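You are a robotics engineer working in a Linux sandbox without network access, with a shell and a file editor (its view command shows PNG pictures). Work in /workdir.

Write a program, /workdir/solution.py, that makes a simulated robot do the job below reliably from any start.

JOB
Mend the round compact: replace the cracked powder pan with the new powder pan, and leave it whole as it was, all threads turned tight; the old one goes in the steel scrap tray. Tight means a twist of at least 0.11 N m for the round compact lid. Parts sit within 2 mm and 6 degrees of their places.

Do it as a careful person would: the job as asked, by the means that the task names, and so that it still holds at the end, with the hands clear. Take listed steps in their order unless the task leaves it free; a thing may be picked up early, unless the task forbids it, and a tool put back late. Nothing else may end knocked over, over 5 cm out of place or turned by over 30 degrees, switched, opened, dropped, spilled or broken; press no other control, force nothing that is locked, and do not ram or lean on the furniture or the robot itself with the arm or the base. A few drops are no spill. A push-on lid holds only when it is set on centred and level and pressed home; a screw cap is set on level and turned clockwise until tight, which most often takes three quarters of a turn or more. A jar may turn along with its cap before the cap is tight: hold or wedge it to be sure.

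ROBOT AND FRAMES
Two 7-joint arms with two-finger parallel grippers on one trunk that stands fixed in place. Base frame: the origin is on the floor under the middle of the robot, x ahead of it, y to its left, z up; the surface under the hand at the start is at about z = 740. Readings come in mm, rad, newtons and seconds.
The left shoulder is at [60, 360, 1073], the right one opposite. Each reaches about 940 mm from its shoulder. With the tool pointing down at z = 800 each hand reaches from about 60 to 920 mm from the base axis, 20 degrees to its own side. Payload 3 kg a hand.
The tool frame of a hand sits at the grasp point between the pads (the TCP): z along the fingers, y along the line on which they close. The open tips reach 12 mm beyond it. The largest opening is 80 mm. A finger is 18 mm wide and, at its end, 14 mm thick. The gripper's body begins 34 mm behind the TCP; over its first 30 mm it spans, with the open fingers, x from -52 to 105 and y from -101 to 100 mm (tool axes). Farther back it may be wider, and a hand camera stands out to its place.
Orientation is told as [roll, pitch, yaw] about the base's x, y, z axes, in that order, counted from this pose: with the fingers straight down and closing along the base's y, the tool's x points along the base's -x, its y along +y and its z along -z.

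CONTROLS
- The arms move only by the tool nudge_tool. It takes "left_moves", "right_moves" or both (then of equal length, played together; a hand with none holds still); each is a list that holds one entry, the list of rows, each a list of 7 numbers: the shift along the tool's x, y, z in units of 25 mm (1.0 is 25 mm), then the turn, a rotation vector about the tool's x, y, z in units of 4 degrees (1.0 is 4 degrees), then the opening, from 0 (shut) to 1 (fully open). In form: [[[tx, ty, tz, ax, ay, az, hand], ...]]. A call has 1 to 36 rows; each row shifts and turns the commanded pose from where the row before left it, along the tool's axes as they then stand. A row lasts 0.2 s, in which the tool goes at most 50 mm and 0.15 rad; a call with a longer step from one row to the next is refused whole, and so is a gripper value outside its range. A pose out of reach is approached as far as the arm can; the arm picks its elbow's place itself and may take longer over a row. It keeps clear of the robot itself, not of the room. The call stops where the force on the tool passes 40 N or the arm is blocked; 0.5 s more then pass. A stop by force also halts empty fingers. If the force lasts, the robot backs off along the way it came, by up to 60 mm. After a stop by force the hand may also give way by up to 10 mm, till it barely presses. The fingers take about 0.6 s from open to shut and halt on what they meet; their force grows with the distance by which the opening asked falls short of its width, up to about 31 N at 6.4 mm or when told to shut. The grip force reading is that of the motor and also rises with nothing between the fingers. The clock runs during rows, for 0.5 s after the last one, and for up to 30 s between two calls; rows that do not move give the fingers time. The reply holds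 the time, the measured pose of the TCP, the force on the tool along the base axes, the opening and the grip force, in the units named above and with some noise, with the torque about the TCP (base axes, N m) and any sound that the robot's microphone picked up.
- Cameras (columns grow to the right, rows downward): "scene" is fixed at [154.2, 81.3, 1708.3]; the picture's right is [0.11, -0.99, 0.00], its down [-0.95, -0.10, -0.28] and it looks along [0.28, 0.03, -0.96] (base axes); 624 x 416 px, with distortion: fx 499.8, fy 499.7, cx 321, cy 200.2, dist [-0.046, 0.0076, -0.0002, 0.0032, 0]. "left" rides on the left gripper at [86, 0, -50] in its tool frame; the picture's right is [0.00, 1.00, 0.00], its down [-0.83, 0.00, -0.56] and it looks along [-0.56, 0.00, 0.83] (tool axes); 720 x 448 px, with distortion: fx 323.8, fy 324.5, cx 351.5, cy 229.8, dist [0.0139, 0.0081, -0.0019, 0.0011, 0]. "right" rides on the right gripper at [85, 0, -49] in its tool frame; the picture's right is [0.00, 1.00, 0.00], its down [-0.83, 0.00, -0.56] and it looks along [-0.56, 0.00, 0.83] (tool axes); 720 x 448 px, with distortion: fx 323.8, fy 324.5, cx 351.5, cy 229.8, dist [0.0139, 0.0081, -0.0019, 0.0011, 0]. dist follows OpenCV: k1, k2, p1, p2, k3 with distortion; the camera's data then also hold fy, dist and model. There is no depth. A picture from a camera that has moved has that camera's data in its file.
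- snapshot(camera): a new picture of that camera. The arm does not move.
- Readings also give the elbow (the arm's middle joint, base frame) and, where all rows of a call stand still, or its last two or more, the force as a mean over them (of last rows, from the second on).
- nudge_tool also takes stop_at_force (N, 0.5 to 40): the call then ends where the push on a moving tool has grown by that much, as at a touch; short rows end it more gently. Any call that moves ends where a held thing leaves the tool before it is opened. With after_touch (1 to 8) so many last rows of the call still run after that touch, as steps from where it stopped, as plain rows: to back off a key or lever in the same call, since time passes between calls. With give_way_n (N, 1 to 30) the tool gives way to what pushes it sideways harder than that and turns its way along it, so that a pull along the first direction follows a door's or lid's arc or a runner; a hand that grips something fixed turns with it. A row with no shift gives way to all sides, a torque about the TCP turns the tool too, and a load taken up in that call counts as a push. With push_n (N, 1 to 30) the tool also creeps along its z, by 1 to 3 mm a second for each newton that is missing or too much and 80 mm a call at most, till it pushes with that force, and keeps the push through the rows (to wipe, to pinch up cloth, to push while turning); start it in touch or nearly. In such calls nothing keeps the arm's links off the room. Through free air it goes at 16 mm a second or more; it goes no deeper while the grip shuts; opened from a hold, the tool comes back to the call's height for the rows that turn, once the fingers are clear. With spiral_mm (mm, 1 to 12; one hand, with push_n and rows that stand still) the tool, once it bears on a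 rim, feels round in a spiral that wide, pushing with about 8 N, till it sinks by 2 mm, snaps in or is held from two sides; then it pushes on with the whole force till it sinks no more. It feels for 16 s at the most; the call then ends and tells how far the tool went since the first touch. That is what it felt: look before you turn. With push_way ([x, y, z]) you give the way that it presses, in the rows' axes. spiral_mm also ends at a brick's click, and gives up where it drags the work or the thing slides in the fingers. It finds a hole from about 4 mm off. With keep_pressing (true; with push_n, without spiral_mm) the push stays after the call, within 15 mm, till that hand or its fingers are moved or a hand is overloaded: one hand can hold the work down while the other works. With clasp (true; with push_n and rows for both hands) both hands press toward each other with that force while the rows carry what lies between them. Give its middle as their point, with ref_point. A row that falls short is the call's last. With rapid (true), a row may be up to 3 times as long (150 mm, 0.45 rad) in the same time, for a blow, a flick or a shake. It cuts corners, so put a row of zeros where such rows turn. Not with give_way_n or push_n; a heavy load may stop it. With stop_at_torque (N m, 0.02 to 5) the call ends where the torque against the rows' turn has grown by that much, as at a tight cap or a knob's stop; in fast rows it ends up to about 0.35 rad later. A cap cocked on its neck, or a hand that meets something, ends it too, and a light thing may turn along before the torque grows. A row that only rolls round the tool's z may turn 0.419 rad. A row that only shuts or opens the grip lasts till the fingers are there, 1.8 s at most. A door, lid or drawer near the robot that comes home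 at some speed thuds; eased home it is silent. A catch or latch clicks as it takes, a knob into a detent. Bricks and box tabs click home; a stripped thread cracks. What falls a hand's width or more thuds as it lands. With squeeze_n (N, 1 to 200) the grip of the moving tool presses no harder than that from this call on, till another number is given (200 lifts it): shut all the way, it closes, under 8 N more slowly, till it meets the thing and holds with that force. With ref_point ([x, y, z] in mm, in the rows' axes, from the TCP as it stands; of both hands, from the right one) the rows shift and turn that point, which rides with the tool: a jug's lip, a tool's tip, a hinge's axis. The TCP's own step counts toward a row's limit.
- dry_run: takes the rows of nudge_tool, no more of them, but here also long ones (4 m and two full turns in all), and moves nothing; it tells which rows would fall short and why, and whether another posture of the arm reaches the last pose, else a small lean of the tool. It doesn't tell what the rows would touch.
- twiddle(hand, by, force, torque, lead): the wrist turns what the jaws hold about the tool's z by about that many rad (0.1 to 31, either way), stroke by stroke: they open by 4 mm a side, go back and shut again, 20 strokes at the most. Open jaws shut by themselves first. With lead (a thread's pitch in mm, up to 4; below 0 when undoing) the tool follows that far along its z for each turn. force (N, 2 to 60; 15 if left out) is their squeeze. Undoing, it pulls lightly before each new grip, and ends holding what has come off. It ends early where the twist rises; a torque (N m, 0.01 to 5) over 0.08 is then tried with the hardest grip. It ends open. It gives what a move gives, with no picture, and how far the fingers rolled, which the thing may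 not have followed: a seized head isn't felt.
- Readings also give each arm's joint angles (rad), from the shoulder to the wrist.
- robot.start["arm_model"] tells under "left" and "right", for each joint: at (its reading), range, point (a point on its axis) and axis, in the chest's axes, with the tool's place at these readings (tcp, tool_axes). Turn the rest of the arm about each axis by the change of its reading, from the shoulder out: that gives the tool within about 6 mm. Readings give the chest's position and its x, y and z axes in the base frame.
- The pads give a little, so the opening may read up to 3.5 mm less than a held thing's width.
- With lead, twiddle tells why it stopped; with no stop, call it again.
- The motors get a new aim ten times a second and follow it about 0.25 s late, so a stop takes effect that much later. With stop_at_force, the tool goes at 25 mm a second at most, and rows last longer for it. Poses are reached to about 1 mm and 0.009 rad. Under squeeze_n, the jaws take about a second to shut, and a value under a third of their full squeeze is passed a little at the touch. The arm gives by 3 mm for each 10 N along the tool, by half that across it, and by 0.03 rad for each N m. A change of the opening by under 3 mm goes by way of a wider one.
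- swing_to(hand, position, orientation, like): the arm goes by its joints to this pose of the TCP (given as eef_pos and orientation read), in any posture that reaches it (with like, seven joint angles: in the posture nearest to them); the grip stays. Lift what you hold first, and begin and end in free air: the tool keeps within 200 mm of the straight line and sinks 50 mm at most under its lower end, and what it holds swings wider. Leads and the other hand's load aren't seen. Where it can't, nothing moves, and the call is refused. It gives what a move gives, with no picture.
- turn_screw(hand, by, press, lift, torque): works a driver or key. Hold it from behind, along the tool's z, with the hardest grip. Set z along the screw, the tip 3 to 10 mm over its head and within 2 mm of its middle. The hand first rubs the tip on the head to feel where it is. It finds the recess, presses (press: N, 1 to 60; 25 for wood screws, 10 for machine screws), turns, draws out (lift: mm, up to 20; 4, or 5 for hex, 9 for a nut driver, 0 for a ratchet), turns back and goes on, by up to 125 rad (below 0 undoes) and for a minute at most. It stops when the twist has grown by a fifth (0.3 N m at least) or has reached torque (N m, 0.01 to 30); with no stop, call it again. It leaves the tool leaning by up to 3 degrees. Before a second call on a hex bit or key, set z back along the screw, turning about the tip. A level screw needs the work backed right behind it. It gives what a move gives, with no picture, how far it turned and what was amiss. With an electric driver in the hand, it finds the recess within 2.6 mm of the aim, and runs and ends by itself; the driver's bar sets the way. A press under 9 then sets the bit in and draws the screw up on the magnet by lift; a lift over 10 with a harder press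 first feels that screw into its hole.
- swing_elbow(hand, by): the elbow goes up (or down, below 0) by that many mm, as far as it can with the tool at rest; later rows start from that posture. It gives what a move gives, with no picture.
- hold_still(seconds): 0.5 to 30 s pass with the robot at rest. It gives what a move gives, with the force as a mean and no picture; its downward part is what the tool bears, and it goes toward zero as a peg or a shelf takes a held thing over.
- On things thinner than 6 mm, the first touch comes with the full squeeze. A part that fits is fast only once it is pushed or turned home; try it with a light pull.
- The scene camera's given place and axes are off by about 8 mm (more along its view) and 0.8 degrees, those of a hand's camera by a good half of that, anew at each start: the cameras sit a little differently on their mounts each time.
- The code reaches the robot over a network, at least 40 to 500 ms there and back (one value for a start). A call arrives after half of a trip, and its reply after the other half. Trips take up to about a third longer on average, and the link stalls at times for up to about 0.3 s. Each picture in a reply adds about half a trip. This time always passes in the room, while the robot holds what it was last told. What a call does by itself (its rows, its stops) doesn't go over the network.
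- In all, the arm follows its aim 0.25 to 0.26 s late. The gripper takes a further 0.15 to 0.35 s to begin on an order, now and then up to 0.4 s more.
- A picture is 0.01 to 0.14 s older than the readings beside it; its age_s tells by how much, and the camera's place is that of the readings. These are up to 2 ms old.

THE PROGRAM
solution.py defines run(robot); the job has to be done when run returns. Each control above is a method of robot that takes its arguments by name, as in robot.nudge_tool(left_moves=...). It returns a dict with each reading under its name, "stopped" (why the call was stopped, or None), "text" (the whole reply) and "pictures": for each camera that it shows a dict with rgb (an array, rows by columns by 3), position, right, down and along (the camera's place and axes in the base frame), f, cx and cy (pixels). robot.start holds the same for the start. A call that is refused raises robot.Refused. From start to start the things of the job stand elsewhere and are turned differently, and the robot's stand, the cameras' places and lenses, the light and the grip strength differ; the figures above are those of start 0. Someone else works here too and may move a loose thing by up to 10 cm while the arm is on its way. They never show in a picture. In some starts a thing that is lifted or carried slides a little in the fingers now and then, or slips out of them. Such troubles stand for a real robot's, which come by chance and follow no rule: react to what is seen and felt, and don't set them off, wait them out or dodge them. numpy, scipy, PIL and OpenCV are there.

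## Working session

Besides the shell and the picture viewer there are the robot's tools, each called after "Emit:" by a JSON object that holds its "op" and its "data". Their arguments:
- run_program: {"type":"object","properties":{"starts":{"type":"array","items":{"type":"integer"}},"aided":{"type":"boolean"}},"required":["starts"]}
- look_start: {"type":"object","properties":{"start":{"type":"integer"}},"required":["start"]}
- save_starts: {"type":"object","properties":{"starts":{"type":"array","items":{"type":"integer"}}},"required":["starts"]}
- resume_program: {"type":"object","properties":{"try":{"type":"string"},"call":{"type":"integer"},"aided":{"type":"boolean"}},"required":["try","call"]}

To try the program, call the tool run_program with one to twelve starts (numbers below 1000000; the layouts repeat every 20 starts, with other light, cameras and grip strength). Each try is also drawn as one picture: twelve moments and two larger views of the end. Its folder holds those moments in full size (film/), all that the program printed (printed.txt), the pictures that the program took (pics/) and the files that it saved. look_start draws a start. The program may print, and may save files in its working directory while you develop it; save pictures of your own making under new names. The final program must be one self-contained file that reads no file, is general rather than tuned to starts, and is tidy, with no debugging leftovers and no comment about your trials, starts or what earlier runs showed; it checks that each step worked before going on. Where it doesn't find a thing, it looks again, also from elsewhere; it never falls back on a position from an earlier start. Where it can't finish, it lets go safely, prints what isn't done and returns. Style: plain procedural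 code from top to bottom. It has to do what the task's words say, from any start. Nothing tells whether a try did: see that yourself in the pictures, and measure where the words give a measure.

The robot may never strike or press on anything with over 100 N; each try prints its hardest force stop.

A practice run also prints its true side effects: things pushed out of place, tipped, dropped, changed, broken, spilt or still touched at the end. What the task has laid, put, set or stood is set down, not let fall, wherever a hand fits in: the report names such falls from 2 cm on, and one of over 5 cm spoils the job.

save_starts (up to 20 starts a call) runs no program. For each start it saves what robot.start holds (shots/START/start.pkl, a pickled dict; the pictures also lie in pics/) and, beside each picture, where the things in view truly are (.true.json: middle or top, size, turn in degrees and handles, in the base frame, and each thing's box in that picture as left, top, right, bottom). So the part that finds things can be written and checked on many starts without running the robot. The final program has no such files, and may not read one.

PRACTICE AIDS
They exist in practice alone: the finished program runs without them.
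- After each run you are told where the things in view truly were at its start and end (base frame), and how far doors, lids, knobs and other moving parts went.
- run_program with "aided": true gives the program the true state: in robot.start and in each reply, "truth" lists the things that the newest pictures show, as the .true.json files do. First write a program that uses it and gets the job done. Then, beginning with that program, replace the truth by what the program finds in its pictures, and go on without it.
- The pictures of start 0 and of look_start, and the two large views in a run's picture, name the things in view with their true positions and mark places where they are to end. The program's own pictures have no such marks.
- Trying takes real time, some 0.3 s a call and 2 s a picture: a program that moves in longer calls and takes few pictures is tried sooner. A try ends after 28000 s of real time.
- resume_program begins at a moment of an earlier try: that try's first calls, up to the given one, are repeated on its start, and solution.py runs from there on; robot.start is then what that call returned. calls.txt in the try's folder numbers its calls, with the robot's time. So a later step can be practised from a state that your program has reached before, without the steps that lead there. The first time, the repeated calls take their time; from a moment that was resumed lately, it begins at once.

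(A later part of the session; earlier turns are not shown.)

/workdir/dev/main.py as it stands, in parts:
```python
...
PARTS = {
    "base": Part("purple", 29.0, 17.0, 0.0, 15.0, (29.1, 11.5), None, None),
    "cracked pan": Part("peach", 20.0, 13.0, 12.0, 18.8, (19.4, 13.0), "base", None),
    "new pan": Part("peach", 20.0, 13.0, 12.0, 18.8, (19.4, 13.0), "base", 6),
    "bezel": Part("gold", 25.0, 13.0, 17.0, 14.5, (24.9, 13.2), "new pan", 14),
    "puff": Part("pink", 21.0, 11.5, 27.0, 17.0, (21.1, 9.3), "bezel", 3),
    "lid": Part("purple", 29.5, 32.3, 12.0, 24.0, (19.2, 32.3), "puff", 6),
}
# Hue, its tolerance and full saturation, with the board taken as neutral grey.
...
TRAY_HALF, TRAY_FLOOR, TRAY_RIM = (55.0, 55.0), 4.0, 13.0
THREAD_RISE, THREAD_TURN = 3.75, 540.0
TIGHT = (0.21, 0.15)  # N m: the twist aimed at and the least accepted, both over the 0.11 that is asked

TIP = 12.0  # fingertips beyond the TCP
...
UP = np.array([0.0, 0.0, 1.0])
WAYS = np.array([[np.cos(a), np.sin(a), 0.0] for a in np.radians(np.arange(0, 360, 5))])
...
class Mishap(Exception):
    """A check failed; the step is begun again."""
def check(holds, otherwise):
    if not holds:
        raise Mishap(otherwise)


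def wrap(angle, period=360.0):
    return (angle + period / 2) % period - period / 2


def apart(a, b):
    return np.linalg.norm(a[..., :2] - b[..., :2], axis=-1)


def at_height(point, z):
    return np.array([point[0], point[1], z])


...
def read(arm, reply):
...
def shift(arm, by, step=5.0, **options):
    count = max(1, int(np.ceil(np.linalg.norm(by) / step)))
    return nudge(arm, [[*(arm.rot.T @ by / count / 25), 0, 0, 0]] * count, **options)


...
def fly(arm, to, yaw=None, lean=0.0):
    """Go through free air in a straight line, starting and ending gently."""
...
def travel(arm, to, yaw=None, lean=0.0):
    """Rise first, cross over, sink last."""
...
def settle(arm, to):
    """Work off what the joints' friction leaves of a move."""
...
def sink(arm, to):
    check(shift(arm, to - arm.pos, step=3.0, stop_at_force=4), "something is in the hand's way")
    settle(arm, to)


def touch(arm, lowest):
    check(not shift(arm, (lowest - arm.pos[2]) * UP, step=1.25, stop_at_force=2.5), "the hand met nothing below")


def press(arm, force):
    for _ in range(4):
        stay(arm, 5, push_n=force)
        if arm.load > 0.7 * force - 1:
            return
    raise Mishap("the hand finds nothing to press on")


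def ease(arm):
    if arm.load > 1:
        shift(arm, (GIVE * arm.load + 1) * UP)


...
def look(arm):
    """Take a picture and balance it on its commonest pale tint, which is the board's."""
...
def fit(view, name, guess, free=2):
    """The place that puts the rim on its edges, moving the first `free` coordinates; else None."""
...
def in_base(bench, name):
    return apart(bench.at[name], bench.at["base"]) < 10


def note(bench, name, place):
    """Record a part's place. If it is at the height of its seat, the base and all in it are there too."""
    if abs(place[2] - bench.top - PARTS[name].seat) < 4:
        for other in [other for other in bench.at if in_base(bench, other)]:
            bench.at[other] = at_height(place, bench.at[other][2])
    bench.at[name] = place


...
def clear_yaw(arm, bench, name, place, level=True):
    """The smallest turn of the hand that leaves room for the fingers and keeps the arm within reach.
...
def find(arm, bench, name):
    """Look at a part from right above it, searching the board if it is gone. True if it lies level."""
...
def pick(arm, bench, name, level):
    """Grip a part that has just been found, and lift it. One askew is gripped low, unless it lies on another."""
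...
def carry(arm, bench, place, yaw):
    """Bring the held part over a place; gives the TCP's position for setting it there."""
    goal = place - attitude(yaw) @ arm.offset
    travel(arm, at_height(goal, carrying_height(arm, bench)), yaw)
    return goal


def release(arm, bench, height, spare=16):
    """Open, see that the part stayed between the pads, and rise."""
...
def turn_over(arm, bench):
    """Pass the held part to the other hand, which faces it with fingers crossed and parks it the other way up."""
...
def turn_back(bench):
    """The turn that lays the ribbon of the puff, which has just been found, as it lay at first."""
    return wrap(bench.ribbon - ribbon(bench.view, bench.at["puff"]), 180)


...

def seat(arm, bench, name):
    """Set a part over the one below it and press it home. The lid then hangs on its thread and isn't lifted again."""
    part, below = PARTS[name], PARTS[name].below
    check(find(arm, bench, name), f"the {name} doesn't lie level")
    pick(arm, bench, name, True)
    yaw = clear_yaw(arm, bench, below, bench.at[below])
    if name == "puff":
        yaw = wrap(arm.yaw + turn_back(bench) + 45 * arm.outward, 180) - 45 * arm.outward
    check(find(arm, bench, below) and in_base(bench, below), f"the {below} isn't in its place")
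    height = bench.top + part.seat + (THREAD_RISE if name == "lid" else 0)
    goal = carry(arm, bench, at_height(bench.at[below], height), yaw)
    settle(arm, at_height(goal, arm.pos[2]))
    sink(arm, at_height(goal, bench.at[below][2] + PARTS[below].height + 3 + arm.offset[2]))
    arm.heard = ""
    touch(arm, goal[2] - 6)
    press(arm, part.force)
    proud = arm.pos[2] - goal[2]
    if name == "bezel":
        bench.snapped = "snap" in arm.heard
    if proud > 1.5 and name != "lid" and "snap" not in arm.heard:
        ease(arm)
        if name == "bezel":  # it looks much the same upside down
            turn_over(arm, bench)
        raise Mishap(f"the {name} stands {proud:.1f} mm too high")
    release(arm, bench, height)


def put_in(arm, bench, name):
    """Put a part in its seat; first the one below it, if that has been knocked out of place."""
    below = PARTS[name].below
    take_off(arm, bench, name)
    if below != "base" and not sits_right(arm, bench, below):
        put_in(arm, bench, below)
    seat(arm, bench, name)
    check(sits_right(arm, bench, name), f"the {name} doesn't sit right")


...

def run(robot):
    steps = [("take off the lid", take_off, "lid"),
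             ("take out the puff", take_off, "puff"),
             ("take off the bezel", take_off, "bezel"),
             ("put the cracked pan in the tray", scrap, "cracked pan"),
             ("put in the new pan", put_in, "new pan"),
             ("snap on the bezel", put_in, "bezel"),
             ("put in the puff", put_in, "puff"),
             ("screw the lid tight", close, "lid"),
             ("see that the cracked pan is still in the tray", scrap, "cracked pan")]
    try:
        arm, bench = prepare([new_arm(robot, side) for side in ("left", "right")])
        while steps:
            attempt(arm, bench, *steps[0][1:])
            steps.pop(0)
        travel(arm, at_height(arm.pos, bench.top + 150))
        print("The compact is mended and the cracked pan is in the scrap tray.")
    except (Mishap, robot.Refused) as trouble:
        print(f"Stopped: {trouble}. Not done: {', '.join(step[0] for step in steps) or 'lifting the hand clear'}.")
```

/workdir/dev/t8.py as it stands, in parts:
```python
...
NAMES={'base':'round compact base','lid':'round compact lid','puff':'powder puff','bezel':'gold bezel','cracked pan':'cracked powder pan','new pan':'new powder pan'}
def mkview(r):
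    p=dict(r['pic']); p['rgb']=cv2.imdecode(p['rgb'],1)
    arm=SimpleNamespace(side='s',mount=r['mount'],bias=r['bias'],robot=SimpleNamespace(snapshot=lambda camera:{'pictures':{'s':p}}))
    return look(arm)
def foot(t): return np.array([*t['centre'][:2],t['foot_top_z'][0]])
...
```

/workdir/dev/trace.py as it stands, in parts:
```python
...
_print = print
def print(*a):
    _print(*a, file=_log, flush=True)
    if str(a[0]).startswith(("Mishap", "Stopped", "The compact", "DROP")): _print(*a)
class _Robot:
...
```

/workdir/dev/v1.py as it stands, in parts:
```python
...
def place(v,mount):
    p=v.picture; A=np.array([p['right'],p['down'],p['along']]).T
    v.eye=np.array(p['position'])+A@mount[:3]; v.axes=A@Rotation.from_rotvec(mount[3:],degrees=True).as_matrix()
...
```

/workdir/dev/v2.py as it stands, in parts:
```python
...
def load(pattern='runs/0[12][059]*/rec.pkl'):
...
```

```bash
cd /workdir; cat dev/t8.py | head -30; cat dev/t12.py; grep -v "settle\|let_go" runs/044_start119/trace.txt | grep -B14 -m2 "^Mishap something" | cut -c1-160
```

```text
import sys,pickle,glob,collections,time
sys.path.insert(0,'dev')
from main import *
NAMES={'base':'round compact base','lid':'round compact lid','puff':'powder puff','bezel':'gold bezel','cracked pan':'cracked powder pan','new pan':'new powder pan'}
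def mkview(r):
    p=dict(r['pic']); p['rgb']=cv2.imdecode(p['rgb'],1)
    arm=SimpleNamespace(side='s',mount=r['mount'],bias=r['bias'],robot=SimpleNamespace(snapshot=lambda camera:{'pictures':{'s':p}}))
    return look(arm)
def foot(t): return np.array([*t['centre'][:2],t['foot_top_z'][0]])
def mkbench(r):
    T=r['truth']; b=SimpleNamespace(top=752.1,board=(np.array([500.,0,0]),0,(400,450)))
    t=T['steel scrap tray']; b.tray=(np.array(t['centre']),t['yaw'],TRAY_HALF)
    b.at={k:foot(T[v]) for k,v in NAMES.items() if v in T}
    return b
if __name__=='__main__':
  D=collections.defaultdict(list)
  for f in sorted(glob.glob(sys.argv[1])):
    R=pickle.load(open(f,'rb')); tr=open(f.replace('rec.pkl','trace.txt')).read().split('\n')
    for li,l in enumerate(tr):
        if 'look_down>look picture' not in l and 'find>look picture' not in l: continue
        if li+1>=len(tr) or 'note' not in tr[li+1]: continue
        i=int(l.split()[-1]); name=tr[li+1].split('note ')[1].split(' [')[0]; r=R[i]
        if not r['mount'].any() or NAMES[name] not in r['truth']: continue
        v=mkview(r); b=mkbench(r); t=r['truth'][NAMES[name]]; tp=foot(t)
        if apart(tp,r['pos'])>70: continue
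        g=search(v,b,name,12)
        sc=-1 if g is None else match(v,name,g[None])[0]
        fr=None if g is None else fit(v,name,g,3)
        p=measure(v,b,name,g)
        g2=search(v,b,name,140)
import sys,glob,re,numpy as np
for f in sorted(sum((glob.glob(g) for g in sys.argv[1:]),[])):
    L=open(f).read().split('\n'); last={}; out=None; T={}
    for l in L:
        m=re.match(r'\s+truth (.*) \[(.*)\] tilt (\d+)',l)
        if m: T[m[1]]=(np.array(m[2].split(','),float),int(m[3]))
        m=re.match(r'\s+note (.*?) \[(.*?)\]',l)
        if m: last[m[1]]=np.array(m[2].split(),float)
        if 'close>' in l and 'seat>carry' in l and 'puff' in last: out=(last['puff']-last['bezel'])[:2].round(1), (T['powder puff'][0]-T['gold bezel'][0]), T['powder puff'][1]
    print(f[5:17],*(out or []),end=' | ')
   257 unscrew>sits_right>find>travel>fly 562.2 [409.2, 1.3, 837.1] 0 F [0.0, -0.6, 0.6] T 0.0 w 26.0 0.1
   258 unscrew>sits_right>find>look picture 40
      note lid [354.8   2.2 767.6] err [-0.2  0.2 -0.4]
   259 pick>travel>fly 565.1 [354.6, 2.4, 837.2] 0 F [-0.5, 0.5, -0.9] T -0.04 w 75.0 0.0
   260 pick>sink>shift 569.2 [354.9, 1.9, 792.2] 0 F [1.2, -0.3, -0.1] T 0.02 w 75.0 0.0
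   261 pick>stay 571.2 [355.0, 1.9, 792.3] 0 F [0.6, 1.1, 0.3] T -0.01 w 57.4 22.8
   262 pick>fly 572.7 [354.6, 1.8, 822.6] 0 F [-0.2, 0.3, -0.3] T -0.02 w 57.4 23.6
   263 find>travel>fly 574.6 [410.4, 1.9, 823.7] 0 F [-0.1, -0.1, -0.2] T 0.02 w 57.4 23.7
      truth round compact lid [410.0, 2.0, 815.0] tilt 0
      in hand lid [0. 0. 0.] tilt 0
   264 find>look picture 41
      note puff [355.9   1.8 779. ] err [-0.1  0.8  0. ]
   265 carry>travel>fly 577.6 [355.8, 2.2, 823.9] 0 F [0.7, 0.1, -0.2] T -0.05 w 57.4 23.1
   268 sink>shift 582.5 [356.7, 1.9, 806.1] 0 F [-0.6, -0.8, 0.0] T -0.01 w 57.2 23.0 stopped in row 8 (right hand): the force on the tool changed by as much as
Mishap something is in the hand's way
--
   292 find>travel>fly 624.2 [393.6, 88.3, 837.6] -15 F [-0.4, -0.3, -0.4] T 0.03 w 26.4 0.1
   293 find>look picture 46
      note lid [340. 103. 752.] err [-0. -0.  0.]
   294 pick>travel>fly 627.1 [339.9, 102.8, 837.5] -15 F [0.2, 0.1, 0.1] T 0.02 w 74.7 0.1
   295 pick>sink>shift 632.2 [339.8, 103.2, 776.6] -15 F [0.4, 0.2, 0.6] T 0.0 w 74.7 0.0
   296 pick>stay 634.4 [339.7, 103.0, 776.5] -15 F [0.4, -0.4, 0.2] T -0.01 w 57.5 23.2
   297 pick>fly 636.4 [340.2, 103.8, 822.9] -15 F [0.5, -0.3, -0.2] T 0.0 w 57.5 22.5
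   298 find>travel>fly 639.9 [410.5, 1.1, 823.6] 0 F [0.0, 0.5, -0.1] T -0.01 w 57.5 22.7
      truth round compact lid [411.0, 1.0, 815.0] tilt 1
      in hand lid [-0.  0.  0.] tilt 1
   299 find>look picture 47
      note puff [355.8   1.8 779. ] err [-0.2  0.8  0. ]
   300 carry>travel>fly 642.8 [357.2, 2.0, 823.1] 0 F [-0.2, 0.7, -0.1] T 0.04 w 57.5 22.3
   303 sink>shift 647.8 [356.5, 2.6, 805.5] 0 F [-0.3, 0.2, 0.2] T -0.02 w 57.4 23.3 stopped in row 9 (right hand): the force on the tool changed by as much as 
Mishap something is in the hand's way
```

```bash
cd /workdir; cat > dev/t17.py <<'E'
from t8 import *
tot=collections.defaultdict(list)
for f in sorted(sum((glob.glob(g) for g in sys.argv[1:]),[])):
    R=pickle.load(open(f,'rb')); D=collections.defaultdict(list)
    for r in R:
        T=r['truth']
        if not r['mount'].any() or not r['tag'].endswith('find>look') or not all(NAMES[k] in T for k in ('base','bezel','puff','lid')): continue
        b,z,p,l=(foot(T[NAMES[k]]) for k in ('base','bezel','puff','lid'))
        if apart(b,r['pos']+r['rot'][:,0]*55)>8 or apart(b,l)<40 or apart(b,z)>2 or T[NAMES['puff']]['tilt']: continue
        v=mkview(r); withp=apart(p,b)<4; true=(b+z)/2
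        key=('P' if withp else '-')+('L' if r['held']=='lid' else '-')
        for n,zz in (('puff',779),('bezel',769),('base',752)):
            if n=='puff' and not withp: continue
            e=fit(v,n,at_height(true,zz+0.1))
            if e is not None: D[n+key[0]].append((r['rot'].T@(e-true))[:2]); tot[n+key].append(D[n+key[0]][-1])
    print(f[5:17],*['%s n%d %s±%s'%(k,len(x),np.mean(x,0).round(1),np.std(x,0).max().round(1)) for k,x in sorted(D.items())])
for k,x in sorted(tot.items()): print(k,len(x),np.mean(x,0).round(2),np.std(x,0).round(2),np.percentile(np.linalg.norm(x,axis=1),[50,90,100]).round(1))
E
cd dev; python3 t17.py '../runs/044*/rec.pkl' '../runs/03[34]*/rec.pkl' 2>&1 | cut -c1-190 | tail -42
```

```text
ns/033_start base- n3 [-0.1 -0.4]±0.2 baseP n4 [-0.2 -0.5]±0.2 bezel- n3 [-0.3 -0.3]±0.2 bezelP n4 [-0.3 -0.4]±0.4 puffP n4 [ 0.1 -0.3]±0.3
ns/033_start base- n3 [-0.7  0.3]±0.4 bezel- n4 [-0.8  0.2]±0.2 bezelP n4 [-1.5  0. ]±0.4 puffP n4 [-0.1  0.1]±0.5
ns/033_start base- n3 [-0.2  0.6]±0.3 baseP n3 [-0.3  0.5]±0.2 bezel- n3 [0.2 0.5]±0.3 bezelP n3 [-0.6  0.4]±0.5 puffP n3 [-0.5  0.9]±0.4
ns/033_start base- n3 [-0. -0.]±0.3 baseP n4 [-0.1  0.1]±0.4 bezel- n3 [-0.2  0.1]±0.4 bezelP n4 [-0.8  0.1]±0.4 puffP n4 [ 0.2 -0. ]±0.5
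ns/033_start base- n4 [-0.5 -0. ]±0.5 baseP n4 [-0.6  0.5]±0.2 bezel- n4 [-0.7  0.1]±0.4 bezelP n4 [-0.8  0.7]±0.3 puffP n4 [-0.8  0.9]±0.6
ns/033_start base- n4 [-0.8 -0.1]±0.3 baseP n4 [-0.8 -0.1]±0.3 bezel- n4 [-0.4 -0.1]±0.3 bezelP n4 [-0.7 -0. ]±0.2 puffP n4 [ 0.5 -0.3]±0.4
ns/033_start base- n3 [-0.8 -0.2]±0.1 baseP n4 [-0.9  0.2]±0.5 bezel- n3 [-0.6 -0.2]±0.1 bezelP n4 [-1.4  0.1]±0.5 puffP n4 [0.  0.3]±0.4
ns/033_start base- n2 [-1.  -1.2]±0.2 baseP n1 [-0.2  0.5]±0.0 bezel- n3 [ 0. -0.]±0.4 bezelP n4 [-0.4  0.4]±0.2 puffP n4 [0.9 0.5]±0.3
ns/033_start base- n4 [-0.3 -0.5]±0.3 baseP n4 [-0.1 -0.6]±0.1 bezel- n6 [-0.2 -0.3]±0.3 bezelP n4 [-0.4 -0.7]±0.4 puffP n4 [ 0.3 -1.3]±0.5
ns/033_start base- n3 [-0.5 -0.2]±0.3 baseP n2 [-0.2  0.2]±0.3 bezel- n4 [-0.3  0.3]±0.2 bezelP n2 [-1.3 -0.2]±0.4 puffP n2 [ 0.1 -0.4]±0.6
ns/033_start base- n3 [-0.3  0.1]±0.3 baseP n4 [-0.3  0.1]±0.2 bezel- n3 [-0.4  0.1]±0.3 bezelP n4 [-1.   0.2]±0.3 puffP n4 [0.5 0.2]±0.3
ns/033_start base- n3 [-0.  -0.3]±0.2 baseP n4 [-0.1 -0.4]±0.2 bezel- n3 [-0.1 -0.1]±0.1 bezelP n4 [-0.3 -0.2]±0.4 puffP n4 [ 0.2 -0.6]±0.5
ns/034_start base- n3 [0.2 0.2]±0.3 baseP n4 [-0.   0.3]±0.3 bezel- n3 [0.1 0.2]±0.1 bezelP n4 [-0.4  0.2]±0.4 puffP n4 [-0.6 -0.2]±0.7
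ns/034_start bezel- n4 [-0.  -0.2]±0.2 bezelP n4 [-1.3 -0.3]±0.2 puffP n4 [-0.  -0.7]±0.1
ns/034_start base- n3 [-0.   0.4]±0.3 baseP n4 [-0.2  0.4]±0.1 bezel- n3 [0.  0.6]±0.3 bezelP n4 [-0.9  0.3]±0.3 puffP n4 [-0.2  0.7]±0.3
ns/034_start bezel- n3 [-0.5 -0. ]±0.2 bezelP n4 [-0.8 -0.1]±0.2 puffP n4 [ 0.3 -0.2]±0.4
ns/034_start base- n3 [-0.4  0.2]±0.2 baseP n4 [-0.3  0.2]±0.3 bezel- n3 [-0.2  0.2]±0.2 bezelP n4 [-0.8  0.3]±0.6 puffP n4 [0.  0.3]±0.3
ns/034_start base- n3 [-0.2 -0.3]±0.5 baseP n4 [-0.2  0.3]±0.3 bezel- n3 [-0.1 -0.2]±0.4 bezelP n4 [-0.5  0.5]±0.2 puffP n4 [-0.3  0.6]±0.5
ns/034_start baseP n1 [-0.4  0.3]±0.0 bezel- n3 [-0.2  0.1]±0.2 bezelP n4 [-0.9  0.4]±0.3 puffP n4 [0.7 0.6]±0.5
ns/034_start base- n2 [-0.5 -0.8]±0.4 baseP n3 [-0.9 -1. ]±0.1 bezel- n3 [0.1 0.2]±0.4 bezelP n4 [-1.1  0. ]±0.5 puffP n4 [-0.2  0.1]±0.8
ns/034_start base- n3 [-0.4 -0.4]±0.1 baseP n4 [-0.6  0.2]±0.3 bezel- n3 [-0.4 -0.4]±0.1 bezelP n4 [-0.8  0.4]±0.3 puffP n4 [-0.3  0.3]±0.4
ns/034_start base- n3 [0.2 0.7]±0.2 baseP n4 [0.1 0.5]±0.2 bezel- n3 [-0.1  0.6]±0.2 bezelP n4 [-0.3  0.4]±0.5 puffP n4 [-0.  1.]±0.3
ns/034_start base- n3 [-0.5  0.2]±0.2 baseP n3 [-0.6 -0. ]±0.3 bezel- n3 [-0.3  0.2]±0.1 bezelP n3 [-0.7 -0. ]±0.3 puffP n3 [-0.4  0.4]±0.5
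ns/034_start base- n1 [-0.1 -0.2]±0.0 baseP n4 [0.1 0. ]±0.4 bezel- n4 [0.4 0.2]±0.2 bezelP n4 [-0.6 -0.1]±0.3 puffP n4 [ 0.3 -0.3]±0.3
ns/044_start base- n1 [-0.5 -0.2]±0.0 baseP n10 [-0.5  0.3]±0.4 bezel- n2 [-0.5 -0.2]±0.0 bezelP n12 [-0.3  0.2]±0.3 puffP n12 [-0.3  0.2]±0.7
ns/044_start bezelP n17 [-1.3 -0.1]±0.8 puffP n17 [-0.3 -0.4]±1.0
ns/044_start base- n2 [-0.6 -0.6]±0.1 baseP n12 [-0.3 -0. ]±0.4 bezel- n2 [-0.5 -0.6]±0.2 bezelP n13 [-0.6  0. ]±0.6 puffP n13 [-0.1  0.4]±0.4
ns/044_start baseP n16 [-1.  -0.4]±0.2 bezel- n2 [-0.4  0.7]±0.1 bezelP n18 [-1.4  0.1]±0.3 puffP n18 [-0.5 -0. ]±0.5
ns/044_start base- n1 [0.1 0.1]±0.0 baseP n4 [-0.  0.]±0.4 bezel- n4 [-0.2 -0.1]±0.4 bezelP n15 [-0.8 -0.2]±0.5 puffP n15 [-0.1 -0.3]±0.6
ns/044_start base- n2 [-0.7 -0. ]±0.0 baseP n12 [-0.5 -0.2]±0.3 bezel- n2 [-0.5  0. ]±0.0 bezelP n12 [-0.8 -0.2]±0.4 puffP n12 [-0.4 -0.5]±0.5
base-- 68 [-0.35 -0.07] [0.37 0.47] [0.6 1.  1.8]
baseP- 75 [-0.41 -0.02] [0.4  0.44] [0.6 1.1 1.5]
basePL 52 [-0.45 -0.  ] [0.42 0.45] [0.7 1.2 1.6]
bezel-- 93 [-0.22  0.05] [0.33 0.38] [0.5 0.8 1.1]
bezelP- 102 [-0.97  0.03] [0.49 0.39] [1.1 1.6 2.2]
bezelPL 77 [-0.65  0.07] [0.65 0.36] [0.7 1.6 2.5]
puffP- 102 [ 0.05 -0.01] [0.64 0.56] [0.7 1.3 1.6]
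puffPL 77 [-0.35  0.03] [0.54 0.64] [0.8 1.4 1.8]
```

```bash
cd /workdir; python3 - <<'E'
s=open('dev/main.py').read()
old=s[s.index('def seat(arm, bench, name):'):s.index('def put_in(arm, bench, name):')]
new='''def press_home(arm, bench, name, goal):
    arm.heard = ""
    touch(arm, goal[2] - 6)
    press(arm, PARTS[name].force)
    proud, snapped = arm.pos[2] - goal[2], "snap" in arm.heard
    if name == "bezel":
        bench.snapped = snapped
    if proud > 1.5 and not snapped:
        ease(arm)
        if name == "bezel":  # it looks much the same upside down
            turn_over(arm, bench)
        raise Mishap(f"the {name} stands {proud:.1f} mm too high")


def slip_over(arm, goal):
    """Lower the lid over the bezel to just above its thread, trying a little to each side if it lands on the bezel.

    Let go there, it centres itself on the thread. Held fast, it would jerk the base and toss the puff from its seat.
    """
    above = arm.pos[2]
    for aside in (np.zeros(3), *WAYS[::18]):
        settle(arm, at_height(goal + aside, above))
        if shift(arm, (goal[2] + LID_GAP - above) * UP, step=2.5, stop_at_force=4):
            return settle(arm, goal + aside + LID_GAP * UP)
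        shift(arm, (above - arm.pos[2]) * UP)
    raise Mishap("the lid doesn't go over the bezel")


def seat(arm, bench, name):
    """Set a part in its seat, over the one below it."""
    part, below = PARTS[name], PARTS[name].below
    check(find(arm, bench, name), f"the {name} doesn't lie level")
    pick(arm, bench, name, True)
    yaw = clear_yaw(arm, bench, below, bench.at[below])
    if name == "puff":
        yaw = wrap(arm.yaw + turn_back(bench) + 45 * arm.outward, 180) - 45 * arm.outward
    check(find(arm, bench, below) and in_base(bench, below), f"the {below} isn't in its place")
    height = bench.top + part.seat + (THREAD_RISE if name == "lid" else 0)
    goal = carry(arm, bench, at_height((bench.at[below] + bench.at["base"]) / 2, height), yaw)
    settle(arm, at_height(goal, arm.pos[2]))
    sink(arm, at_height(goal, bench.at[below][2] + PARTS[below].height + 3 + arm.offset[2]))
    if name == "lid":
        slip_over(arm, goal)
    else:
        press_home(arm, bench, name, goal)
    release(arm, bench, height)


'''
s=s.replace(old,new)
s=s.replace('''    if abs(place[2] - bench.top - PARTS[name].seat) < 4:
        for other''','''    within_play = name == "puff" and apart(place, bench.at["base"]) < 2
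    if abs(place[2] - bench.top - PARTS[name].seat) < 4 and not within_play:
        for other''')
s=s.replace('''"puff", 6),
}''','''"puff", None),
}''')
s=s.replace('''THREAD_RISE, THREAD_TURN = 3.75, 540.0
''','''THREAD_RISE, THREAD_TURN = 3.75, 540.0
LID_GAP = 4.0  # the lid is let go this far over the start of its thread
''')
open('dev/main.py','w').write(s)

t=open('dev/trace.py').read()
t=t.replace('''def run(robot):
    try: _run(_Robot(robot))
''','''_scrap = scrap; _watched = []
def scrap(arm, bench, name):
    if not _watched:
        _watched.append(1)
        travel(arm, [430, 260 * arm.outward, 1070], 0, 24); travel(arm.partner, [480, -120 * arm.outward, 1070], 0, 24)
        look(arm.partner); fly(arm.partner, arm.partner.aside, 0)
    return _scrap(arm, bench, name)
def run(robot):
    robot = _Robot(robot)
    try:
        _run(robot)
        T = {x["name"]: x for x in robot.last.get("truth") or [] if "centre" in x}
        if "round compact base" in T:
            b = T["round compact base"]
            _print("END", *["%s %s z%d t%d y%d" % (k.split()[-1], np.subtract(T[k]["centre"], b["centre"])[:2].astype(int).tolist(), T[k]["centre"][2], T[k]["tilt"], wrap(T[k]["yaw"] - b["yaw"])) for k in ("new powder pan", "gold bezel", "powder puff", "round compact lid") if k in T], file=_log, flush=True)
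''')
open('dev/trace.py','w').write(t)
E
awk 'length>120' dev/main.py; cat dev/main.py dev/trace.py > solution.py; python3 -m py_compile solution.py
```

```text
(no output)
```

Emit:
{"op": "run_program", "data": {"starts": [100,101,102,103,104,105,106,107,108,109,110,111], "aided": true}}

```text
start 100: the program ran to its end; ended at 539 s after 312 calls; force stops 0; side effects: none; picture: runs/045_start100/film.png
truly, at the start (base frame, mm): round compact base middle [388.0, 12.0, 760.0], turned -130.0 degrees; new powder pan middle [397.0, 104.0, 758.0], turned 2.0 degrees; round compact lid middle [388.0, 12.0, 780.0], turned -130.0 degrees; scrap tray top [504.0, 231.0, 756.0], turned -90.0 degrees; steel scrap tray middle [504.0, 231.0, 759.0], turned -90.0 degrees; compact leaflet middle [739.0, 70.0, 873.0], turned -96.0 degrees; repairs work board middle [434.0, 66.0, 746.0], turned -90.0 degrees; black sock tray middle [585.0, -425.0, 757.0], turned -90.0 degrees
truly, at the end (base frame, mm): round compact base middle [396.0, 1.0, 760.0], turned -133.0 degrees; round compact lid middle [396.0, 1.0, 780.0], turned -110.0 degrees; cracked powder pan middle [506.0, 226.0, 762.0], turned 173.0 degrees; scrap tray top [504.0, 231.0, 756.0], turned -90.0 degrees; steel scrap tray middle [504.0, 231.0, 759.0], turned -90.0 degrees; repairs work board middle [434.0, 66.0, 746.0], turned -90.0 degrees; compact leaflet middle [739.0, 70.0, 873.0], turned -96.0 degrees; pink face cloth middle [356.0, -665.0, 761.0]; black sock tray middle [585.0, -425.0, 757.0], turned -90.0 degrees; white guest towel middle [546.0, -650.0, 757.0]
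The compact is mended and the cracked pan is in the scrap tray.

start 101: the program ran to its end; ended at 636 s after 344 calls; force stops 0; side effects: none; picture: runs/045_start101/film.png
truly, at the start (base frame, mm): round compact base middle [378.0, -9.0, 760.0], turned -121.0 degrees; new powder pan middle [391.0, -160.0, 758.0], turned 150.0 degrees; round compact lid middle [378.0, -9.0, 780.0], turned -121.0 degrees; scrap tray top [497.0, 64.0, 756.0], turned -172.0 degrees; black sock tray middle [585.0, -425.0, 757.0], turned -90.0 degrees; steel scrap tray middle [497.0, 64.0, 759.0], turned -172.0 degrees; repairs work board middle [445.0, 40.0, 746.0], turned -90.0 degrees; compact leaflet middle [742.0, -33.0, 873.0], turned -89.0 degrees
truly, at the end (base frame, mm): round compact base middle [386.0, -4.0, 760.0], turned -121.0 degrees; new powder pan middle [386.0, -3.0, 770.0], turned -157.0 degrees; powder puff middle [387.0, -4.0, 785.0], turned -120.0 degrees; gold bezel middle [386.0, -4.0, 776.0], turned -106.0 degrees; round compact lid middle [386.0, -4.0, 780.0], turned -88.0 degrees; cracked powder pan middle [497.0, 63.0, 762.0], turned -148.0 degrees; scrap tray top [497.0, 64.0, 756.0], turned -173.0 degrees; steel scrap tray middle [497.0, 64.0, 759.0], turned -173.0 degrees; repairs work board middle [445.0, 40.0, 746.0], turned -90.0 degrees; compact leaflet middle [742.0, -33.0, 873.0], turned -89.0 degrees
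The compact is mended and the cracked pan is in the scrap tray.

start 102: the program ran to its end; ended at 872 s after 477 calls; force stops 0; side effects: none; picture: runs/045_start102/film.png
truly, at the start (base frame, mm): round compact base middle [531.0, 46.0, 760.0], turned -104.0 degrees; new powder pan middle [444.0, 7.0, 758.0], turned 17.0 degrees; round compact lid middle [531.0, 46.0, 780.0], turned -104.0 degrees; scrap tray top [561.0, 179.0, 756.0], turned -91.0 degrees; steel scrap tray middle [561.0, 179.0, 759.0], turned -91.0 degrees; repairs work board middle [489.0, 15.0, 746.0], turned -91.0 degrees; compact leaflet middle [795.0, 55.0, 873.0], turned -95.0 degrees
truly, at the end (base frame, mm): round compact base middle [541.0, 37.0, 760.0], turned -108.0 degrees; round compact lid middle [541.0, 37.0, 780.0], turned -11.0 degrees; cracked powder pan middle [560.0, 176.0, 762.0], turned -147.0 degrees; scrap tray top [561.0, 178.0, 756.0], turned -91.0 degrees; steel scrap tray middle [561.0, 178.0, 759.0], turned -91.0 degrees; repairs work board middle [489.0, 14.0, 746.0], turned -91.0 degrees; compact leaflet middle [795.0, 55.0, 873.0], turned -95.0 degrees; pink face cloth middle [406.0, -715.0, 761.0]; black sock tray middle [635.0, -475.0, 757.0], turned -90.0 degrees; white guest towel middle [596.0, -700.0, 757.0]
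Mishap: the bezel stands 6.1 mm too high.
Mishap: the bezel stands 4.1 mm too high.
The compact is mended and the cracked pan is in the scrap tray.

start 103: the program ran to its end; ended at 772 s after 363 calls; force stops 0; side effects: none; picture: runs/045_start103/film.png
truly, at the start (base frame, mm): round compact base middle [456.0, 24.0, 760.0], turned -50.0 degrees; new powder pan middle [309.0, -133.0, 758.0], turned 121.0 degrees; round compact lid middle [456.0, 24.0, 780.0], turned -50.0 degrees; scrap tray top [435.0, 159.0, 756.0], turned 145.0 degrees; steel scrap tray middle [435.0, 159.0, 759.0], turned 145.0 degrees; repairs work board middle [431.0, 74.0, 746.0], turned -94.0 degrees; compact leaflet middle [774.0, -17.0, 873.0], turned -77.0 degrees
truly, at the end (base frame, mm): round compact base middle [466.0, 20.0, 760.0], turned -53.0 degrees; round compact lid middle [466.0, 20.0, 780.0], turned 15.0 degrees; cracked powder pan middle [434.0, 160.0, 762.0], turned -45.0 degrees; scrap tray top [435.0, 159.0, 756.0], turned 145.0 degrees; steel scrap tray middle [435.0, 159.0, 759.0], turned 145.0 degrees; repairs work board middle [432.0, 74.0, 746.0], turned -94.0 degrees; black sock tray middle [585.0, -475.0, 757.0], turned -90.0 degrees; compact leaflet middle [774.0, -17.0, 873.0], turned -77.0 degrees; pink face cloth middle [356.0, -715.0, 761.0]; white guest towel middle [546.0, -700.0, 757.0]
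Mishap: the fingers closed to 0 mm, which isn't the puff.
The compact is mended and the cracked pan is in the scrap tray.

start 104: the program ran to its end; ended at 513 s after 309 calls; force stops 0; side effects: none; picture: runs/045_start104/film.png
truly, at the start (base frame, mm): round compact base middle [570.0, -99.0, 760.0], turned -112.0 degrees; new powder pan middle [653.0, -89.0, 758.0], turned -99.0 degrees; round compact lid middle [570.0, -99.0, 780.0], turned -112.0 degrees; scrap tray top [662.0, 136.0, 756.0], turned -94.0 degrees; steel scrap tray middle [662.0, 136.0, 759.0], turned -94.0 degrees; repairs work board middle [581.0, -24.0, 746.0], turned -94.0 degrees
truly, at the end (base frame, mm): round compact base middle [584.0, -106.0, 760.0], turned -113.0 degrees; round compact lid middle [584.0, -106.0, 780.0], turned -64.0 degrees; cracked powder pan middle [662.0, 137.0, 762.0], turned -153.0 degrees; scrap tray top [662.0, 135.0, 756.0], turned -94.0 degrees; steel scrap tray middle [662.0, 135.0, 759.0], turned -94.0 degrees; repairs work board middle [581.0, -25.0, 746.0], turned -94.0 degrees; compact leaflet middle [933.0, 17.0, 873.0], turned -92.0 degrees; pink face cloth middle [506.0, -765.0, 761.0]
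The compact is mended and the cracked pan is in the scrap tray.

start 105: the program ran to its end; ended at 778 s after 405 calls; force stops 0; side effects: none; picture: runs/045_start105/film.png
truly, at the start (base frame, mm): round compact base middle [486.0, 24.0, 760.0], turned -60.0 degrees; new powder pan middle [521.0, -107.0, 758.0], turned 100.0 degrees; round compact lid middle [486.0, 24.0, 780.0], turned -60.0 degrees; scrap tray top [502.0, 152.0, 756.0], turned -22.0 degrees; steel scrap tray middle [502.0, 152.0, 759.0], turned -22.0 degrees; repairs work board middle [523.0, 80.0, 746.0], turned -92.0 degrees; black sock tray middle [685.0, -375.0, 757.0], turned -90.0 degrees; compact leaflet middle [868.0, 188.0, 873.0], turned -90.0 degrees
truly, at the end (base frame, mm): cracked powder pan middle [498.0, 151.0, 762.0], turned -27.0 degrees; scrap tray top [502.0, 152.0, 756.0], turned -22.0 degrees; steel scrap tray middle [502.0, 152.0, 759.0], turned -22.0 degrees; repairs work board middle [524.0, 79.0, 746.0], turned -92.0 degrees; pink face cloth middle [456.0, -615.0, 761.0]; compact leaflet middle [868.0, 188.0, 873.0], turned -90.0 degrees; white guest towel middle [646.0, -600.0, 757.0]
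Mishap: something is in the hand's way.
The compact is mended and the cracked pan is in the scrap tray.

start 106: the program ran to its end; ended at 598 s after 327 calls; force stops 0; side effects: none; picture: runs/045_start106/film.png
truly, at the start (base frame, mm): round compact base middle [502.0, -39.0, 760.0], turned -124.0 degrees; new powder pan middle [352.0, 35.0, 758.0], turned -12.0 degrees; round compact lid middle [502.0, -39.0, 780.0], turned -124.0 degrees; scrap tray top [498.0, 179.0, 756.0], turned -88.0 degrees; steel scrap tray middle [498.0, 179.0, 759.0], turned -88.0 degrees; repairs work board middle [433.0, 12.0, 746.0], turned -88.0 degrees; compact leaflet middle [758.0, -24.0, 873.0], turned -89.0 degrees; black sock tray middle [585.0, -475.0, 757.0], turned -90.0 degrees
truly, at the end (base frame, mm): round compact base middle [510.0, -45.0, 760.0], turned -124.0 degrees; round compact lid middle [510.0, -45.0, 780.0], turned -71.0 degrees; cracked powder pan middle [497.0, 180.0, 762.0], turned -167.0 degrees; scrap tray top [499.0, 179.0, 756.0], turned -88.0 degrees; steel scrap tray middle [499.0, 179.0, 759.0], turned -88.0 degrees; repairs work board middle [433.0, 12.0, 746.0], turned -88.0 degrees; compact leaflet middle [758.0, -24.0, 873.0], turned -89.0 degrees; black sock tray middle [585.0, -475.0, 757.0], turned -90.0 degrees; pink face cloth middle [356.0, -715.0, 761.0]; white guest towel middle [546.0, -700.0, 757.0]
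The compact is mended and the cracked pan is in the scrap tray.

start 107: the program ran to its end; ended at 586 s after 351 calls; force stops 0; side effects: none; picture: runs/045_start107/film.png
truly, at the start (base frame, mm): round compact base middle [437.0, -19.0, 760.0], turned -95.0 degrees; new powder pan middle [416.0, -190.0, 758.0], turned -81.0 degrees; round compact lid middle [437.0, -19.0, 780.0], turned -95.0 degrees; scrap tray top [561.0, -46.0, 756.0], turned -47.0 degrees; repairs work board middle [491.0, -57.0, 746.0], turned -91.0 degrees; steel scrap tray middle [561.0, -46.0, 759.0], turned -47.0 degrees; black sock tray middle [635.0, -475.0, 757.0], turned -90.0 degrees; compact leaflet middle [793.0, -36.0, 873.0], turned -91.0 degrees
truly, at the end (base frame, mm): round compact base middle [444.0, -9.0, 760.0], turned -95.0 degrees; new powder pan middle [444.0, -9.0, 770.0], turned -55.0 degrees; powder puff middle [443.0, -10.0, 785.0], turned -95.0 degrees; gold bezel middle [444.0, -9.0, 776.0], turned -94.0 degrees; round compact lid middle [444.0, -9.0, 780.0], turned -39.0 degrees; cracked powder pan middle [559.0, -45.0, 762.0], turned -75.0 degrees; scrap tray top [561.0, -46.0, 756.0], turned -47.0 degrees; steel scrap tray middle [561.0, -46.0, 759.0], turned -47.0 degrees; compact leaflet middle [793.0, -36.0, 873.0], turned -91.0 degrees; repairs work board middle [491.0, -57.0, 746.0], turned -91.0 degrees
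The compact is mended and the cracked pan is in the scrap tray.

start 108: the program ran to its end; ended at 649 s after 338 calls; force stops 0; side effects: none; picture: runs/045_start108/film.png
truly, at the start (base frame, mm): round compact base middle [645.0, -150.0, 760.0], turned -46.0 degrees; new powder pan middle [504.0, -288.0, 758.0], turned 9.0 degrees; round compact lid middle [645.0, -150.0, 780.0], turned -46.0 degrees; scrap tray top [596.0, -9.0, 756.0], turned 12.0 degrees; steel scrap tray middle [596.0, -9.0, 759.0], turned 12.0 degrees; repairs work board middle [584.0, -67.0, 746.0], turned -86.0 degrees; black sock tray middle [735.0, -525.0, 757.0], turned -90.0 degrees
truly, at the end (base frame, mm): round compact base middle [657.0, -152.0, 760.0], turned -49.0 degrees; new powder pan middle [657.0, -152.0, 770.0], turned 2.0 degrees; powder puff middle [657.0, -152.0, 785.0], turned -48.0 degrees; gold bezel middle [657.0, -152.0, 776.0], turned -49.0 degrees; round compact lid middle [657.0, -152.0, 780.0], turned 5.0 degrees; cracked powder pan middle [592.0, -10.0, 762.0], turned -74.0 degrees; scrap tray top [596.0, -8.0, 756.0], turned 12.0 degrees; steel scrap tray middle [596.0, -8.0, 759.0], turned 12.0 degrees; repairs work board middle [584.0, -66.0, 746.0], turned -86.0 degrees; compact leaflet middle [922.0, -47.0, 873.0], turned -91.0 degrees
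The compact is mended and the cracked pan is in the scrap tray.

start 109: the program ran to its end; ended at 721 s after 362 calls; force stops 0; side effects: none; picture: runs/045_start109/film.png
truly, at the start (base frame, mm): round compact base middle [459.0, -77.0, 760.0], turned -42.0 degrees; new powder pan middle [380.0, -64.0, 758.0], turned 177.0 degrees; round compact lid middle [459.0, -77.0, 780.0], turned -42.0 degrees; steel scrap tray middle [423.0, 57.0, 759.0], turned -54.0 degrees; repairs work board middle [477.0, -22.0, 746.0], turned -89.0 degrees; black sock tray middle [635.0, -475.0, 757.0], turned -90.0 degrees; compact leaflet middle [826.0, 33.0, 873.0], turned -71.0 degrees
truly, at the end (base frame, mm): round compact base middle [466.0, -72.0, 760.0], turned -44.0 degrees; new powder pan middle [466.0, -72.0, 770.0], turned 170.0 degrees; powder puff middle [465.0, -72.0, 785.0], turned -44.0 degrees; gold bezel middle [466.0, -72.0, 776.0], turned -44.0 degrees; round compact lid middle [466.0, -72.0, 780.0], turned 3.0 degrees; cracked powder pan middle [424.0, 58.0, 762.0], turned -52.0 degrees; scrap tray top [423.0, 57.0, 756.0], turned -54.0 degrees; steel scrap tray middle [423.0, 57.0, 759.0], turned -54.0 degrees; repairs work board middle [477.0, -22.0, 746.0], turned -89.0 degrees; compact leaflet middle [826.0, 33.0, 873.0], turned -71.0 degrees
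The compact is mended and the cracked pan is in the scrap tray.

start 110: the program ran to its end; ended at 617 s after 310 calls; force stops 0; side effects: none; picture: runs/045_start110/film.png
truly, at the start (base frame, mm): round compact base middle [350.0, -7.0, 760.0], turned -105.0 degrees; new powder pan middle [444.0, -18.0, 758.0], turned 178.0 degrees; round compact lid middle [350.0, -7.0, 780.0], turned -105.0 degrees; scrap tray top [510.0, 201.0, 756.0], turned -93.0 degrees; steel scrap tray middle [510.0, 201.0, 759.0], turned -93.0 degrees; black sock tray middle [585.0, -475.0, 757.0], turned -90.0 degrees; repairs work board middle [432.0, 39.0, 746.0], turned -93.0 degrees; compact leaflet middle [771.0, 80.0, 873.0], turned -93.0 degrees
truly, at the end (base frame, mm): round compact base middle [360.0, -15.0, 760.0], turned -106.0 degrees; round compact lid middle [360.0, -15.0, 780.0], turned -56.0 degrees; cracked powder pan middle [510.0, 203.0, 762.0], turned -146.0 degrees; scrap tray top [510.0, 201.0, 756.0], turned -93.0 degrees; steel scrap tray middle [510.0, 201.0, 759.0], turned -93.0 degrees; repairs work board middle [432.0, 39.0, 746.0], turned -93.0 degrees; compact leaflet middle [771.0, 80.0, 873.0], turned -93.0 degrees; black sock tray middle [585.0, -475.0, 757.0], turned -90.0 degrees; pink face cloth middle [356.0, -715.0, 761.0]; white guest towel middle [546.0, -700.0, 757.0]
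The compact is mended and the cracked pan is in the scrap tray.

start 111: the program ran to its end; ended at 679 s after 361 calls; force stops 0; side effects: none; picture: runs/045_start111/film.png
truly, at the start (base frame, mm): round compact base middle [390.0, -23.0, 760.0], turned -58.0 degrees; new powder pan middle [564.0, -66.0, 758.0], turned -140.0 degrees; round compact lid middle [390.0, -23.0, 780.0], turned -58.0 degrees; scrap tray top [558.0, 101.0, 756.0], turned -90.0 degrees; steel scrap tray middle [558.0, 101.0, 759.0], turned -90.0 degrees; repairs work board middle [487.0, -63.0, 746.0], turned -90.0 degrees; compact leaflet middle [835.0, -20.0, 873.0], turned -76.0 degrees
truly, at the end (base frame, mm): round compact base middle [396.0, -36.0, 760.0], turned -63.0 degrees; round compact lid middle [396.0, -36.0, 780.0], turned -10.0 degrees; cracked powder pan middle [558.0, 104.0, 762.0], turned -100.0 degrees; scrap tray top [558.0, 101.0, 756.0], turned -90.0 degrees; steel scrap tray middle [558.0, 101.0, 759.0], turned -90.0 degrees; repairs work board middle [487.0, -64.0, 746.0], turned -90.0 degrees; compact leaflet middle [835.0, -20.0, 873.0], turned -76.0 degrees; black sock tray middle [635.0, -525.0, 757.0], turned -90.0 degrees; pink face cloth middle [406.0, -765.0, 761.0]
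The compact is mended and the cracked pan is in the scrap tray.
```

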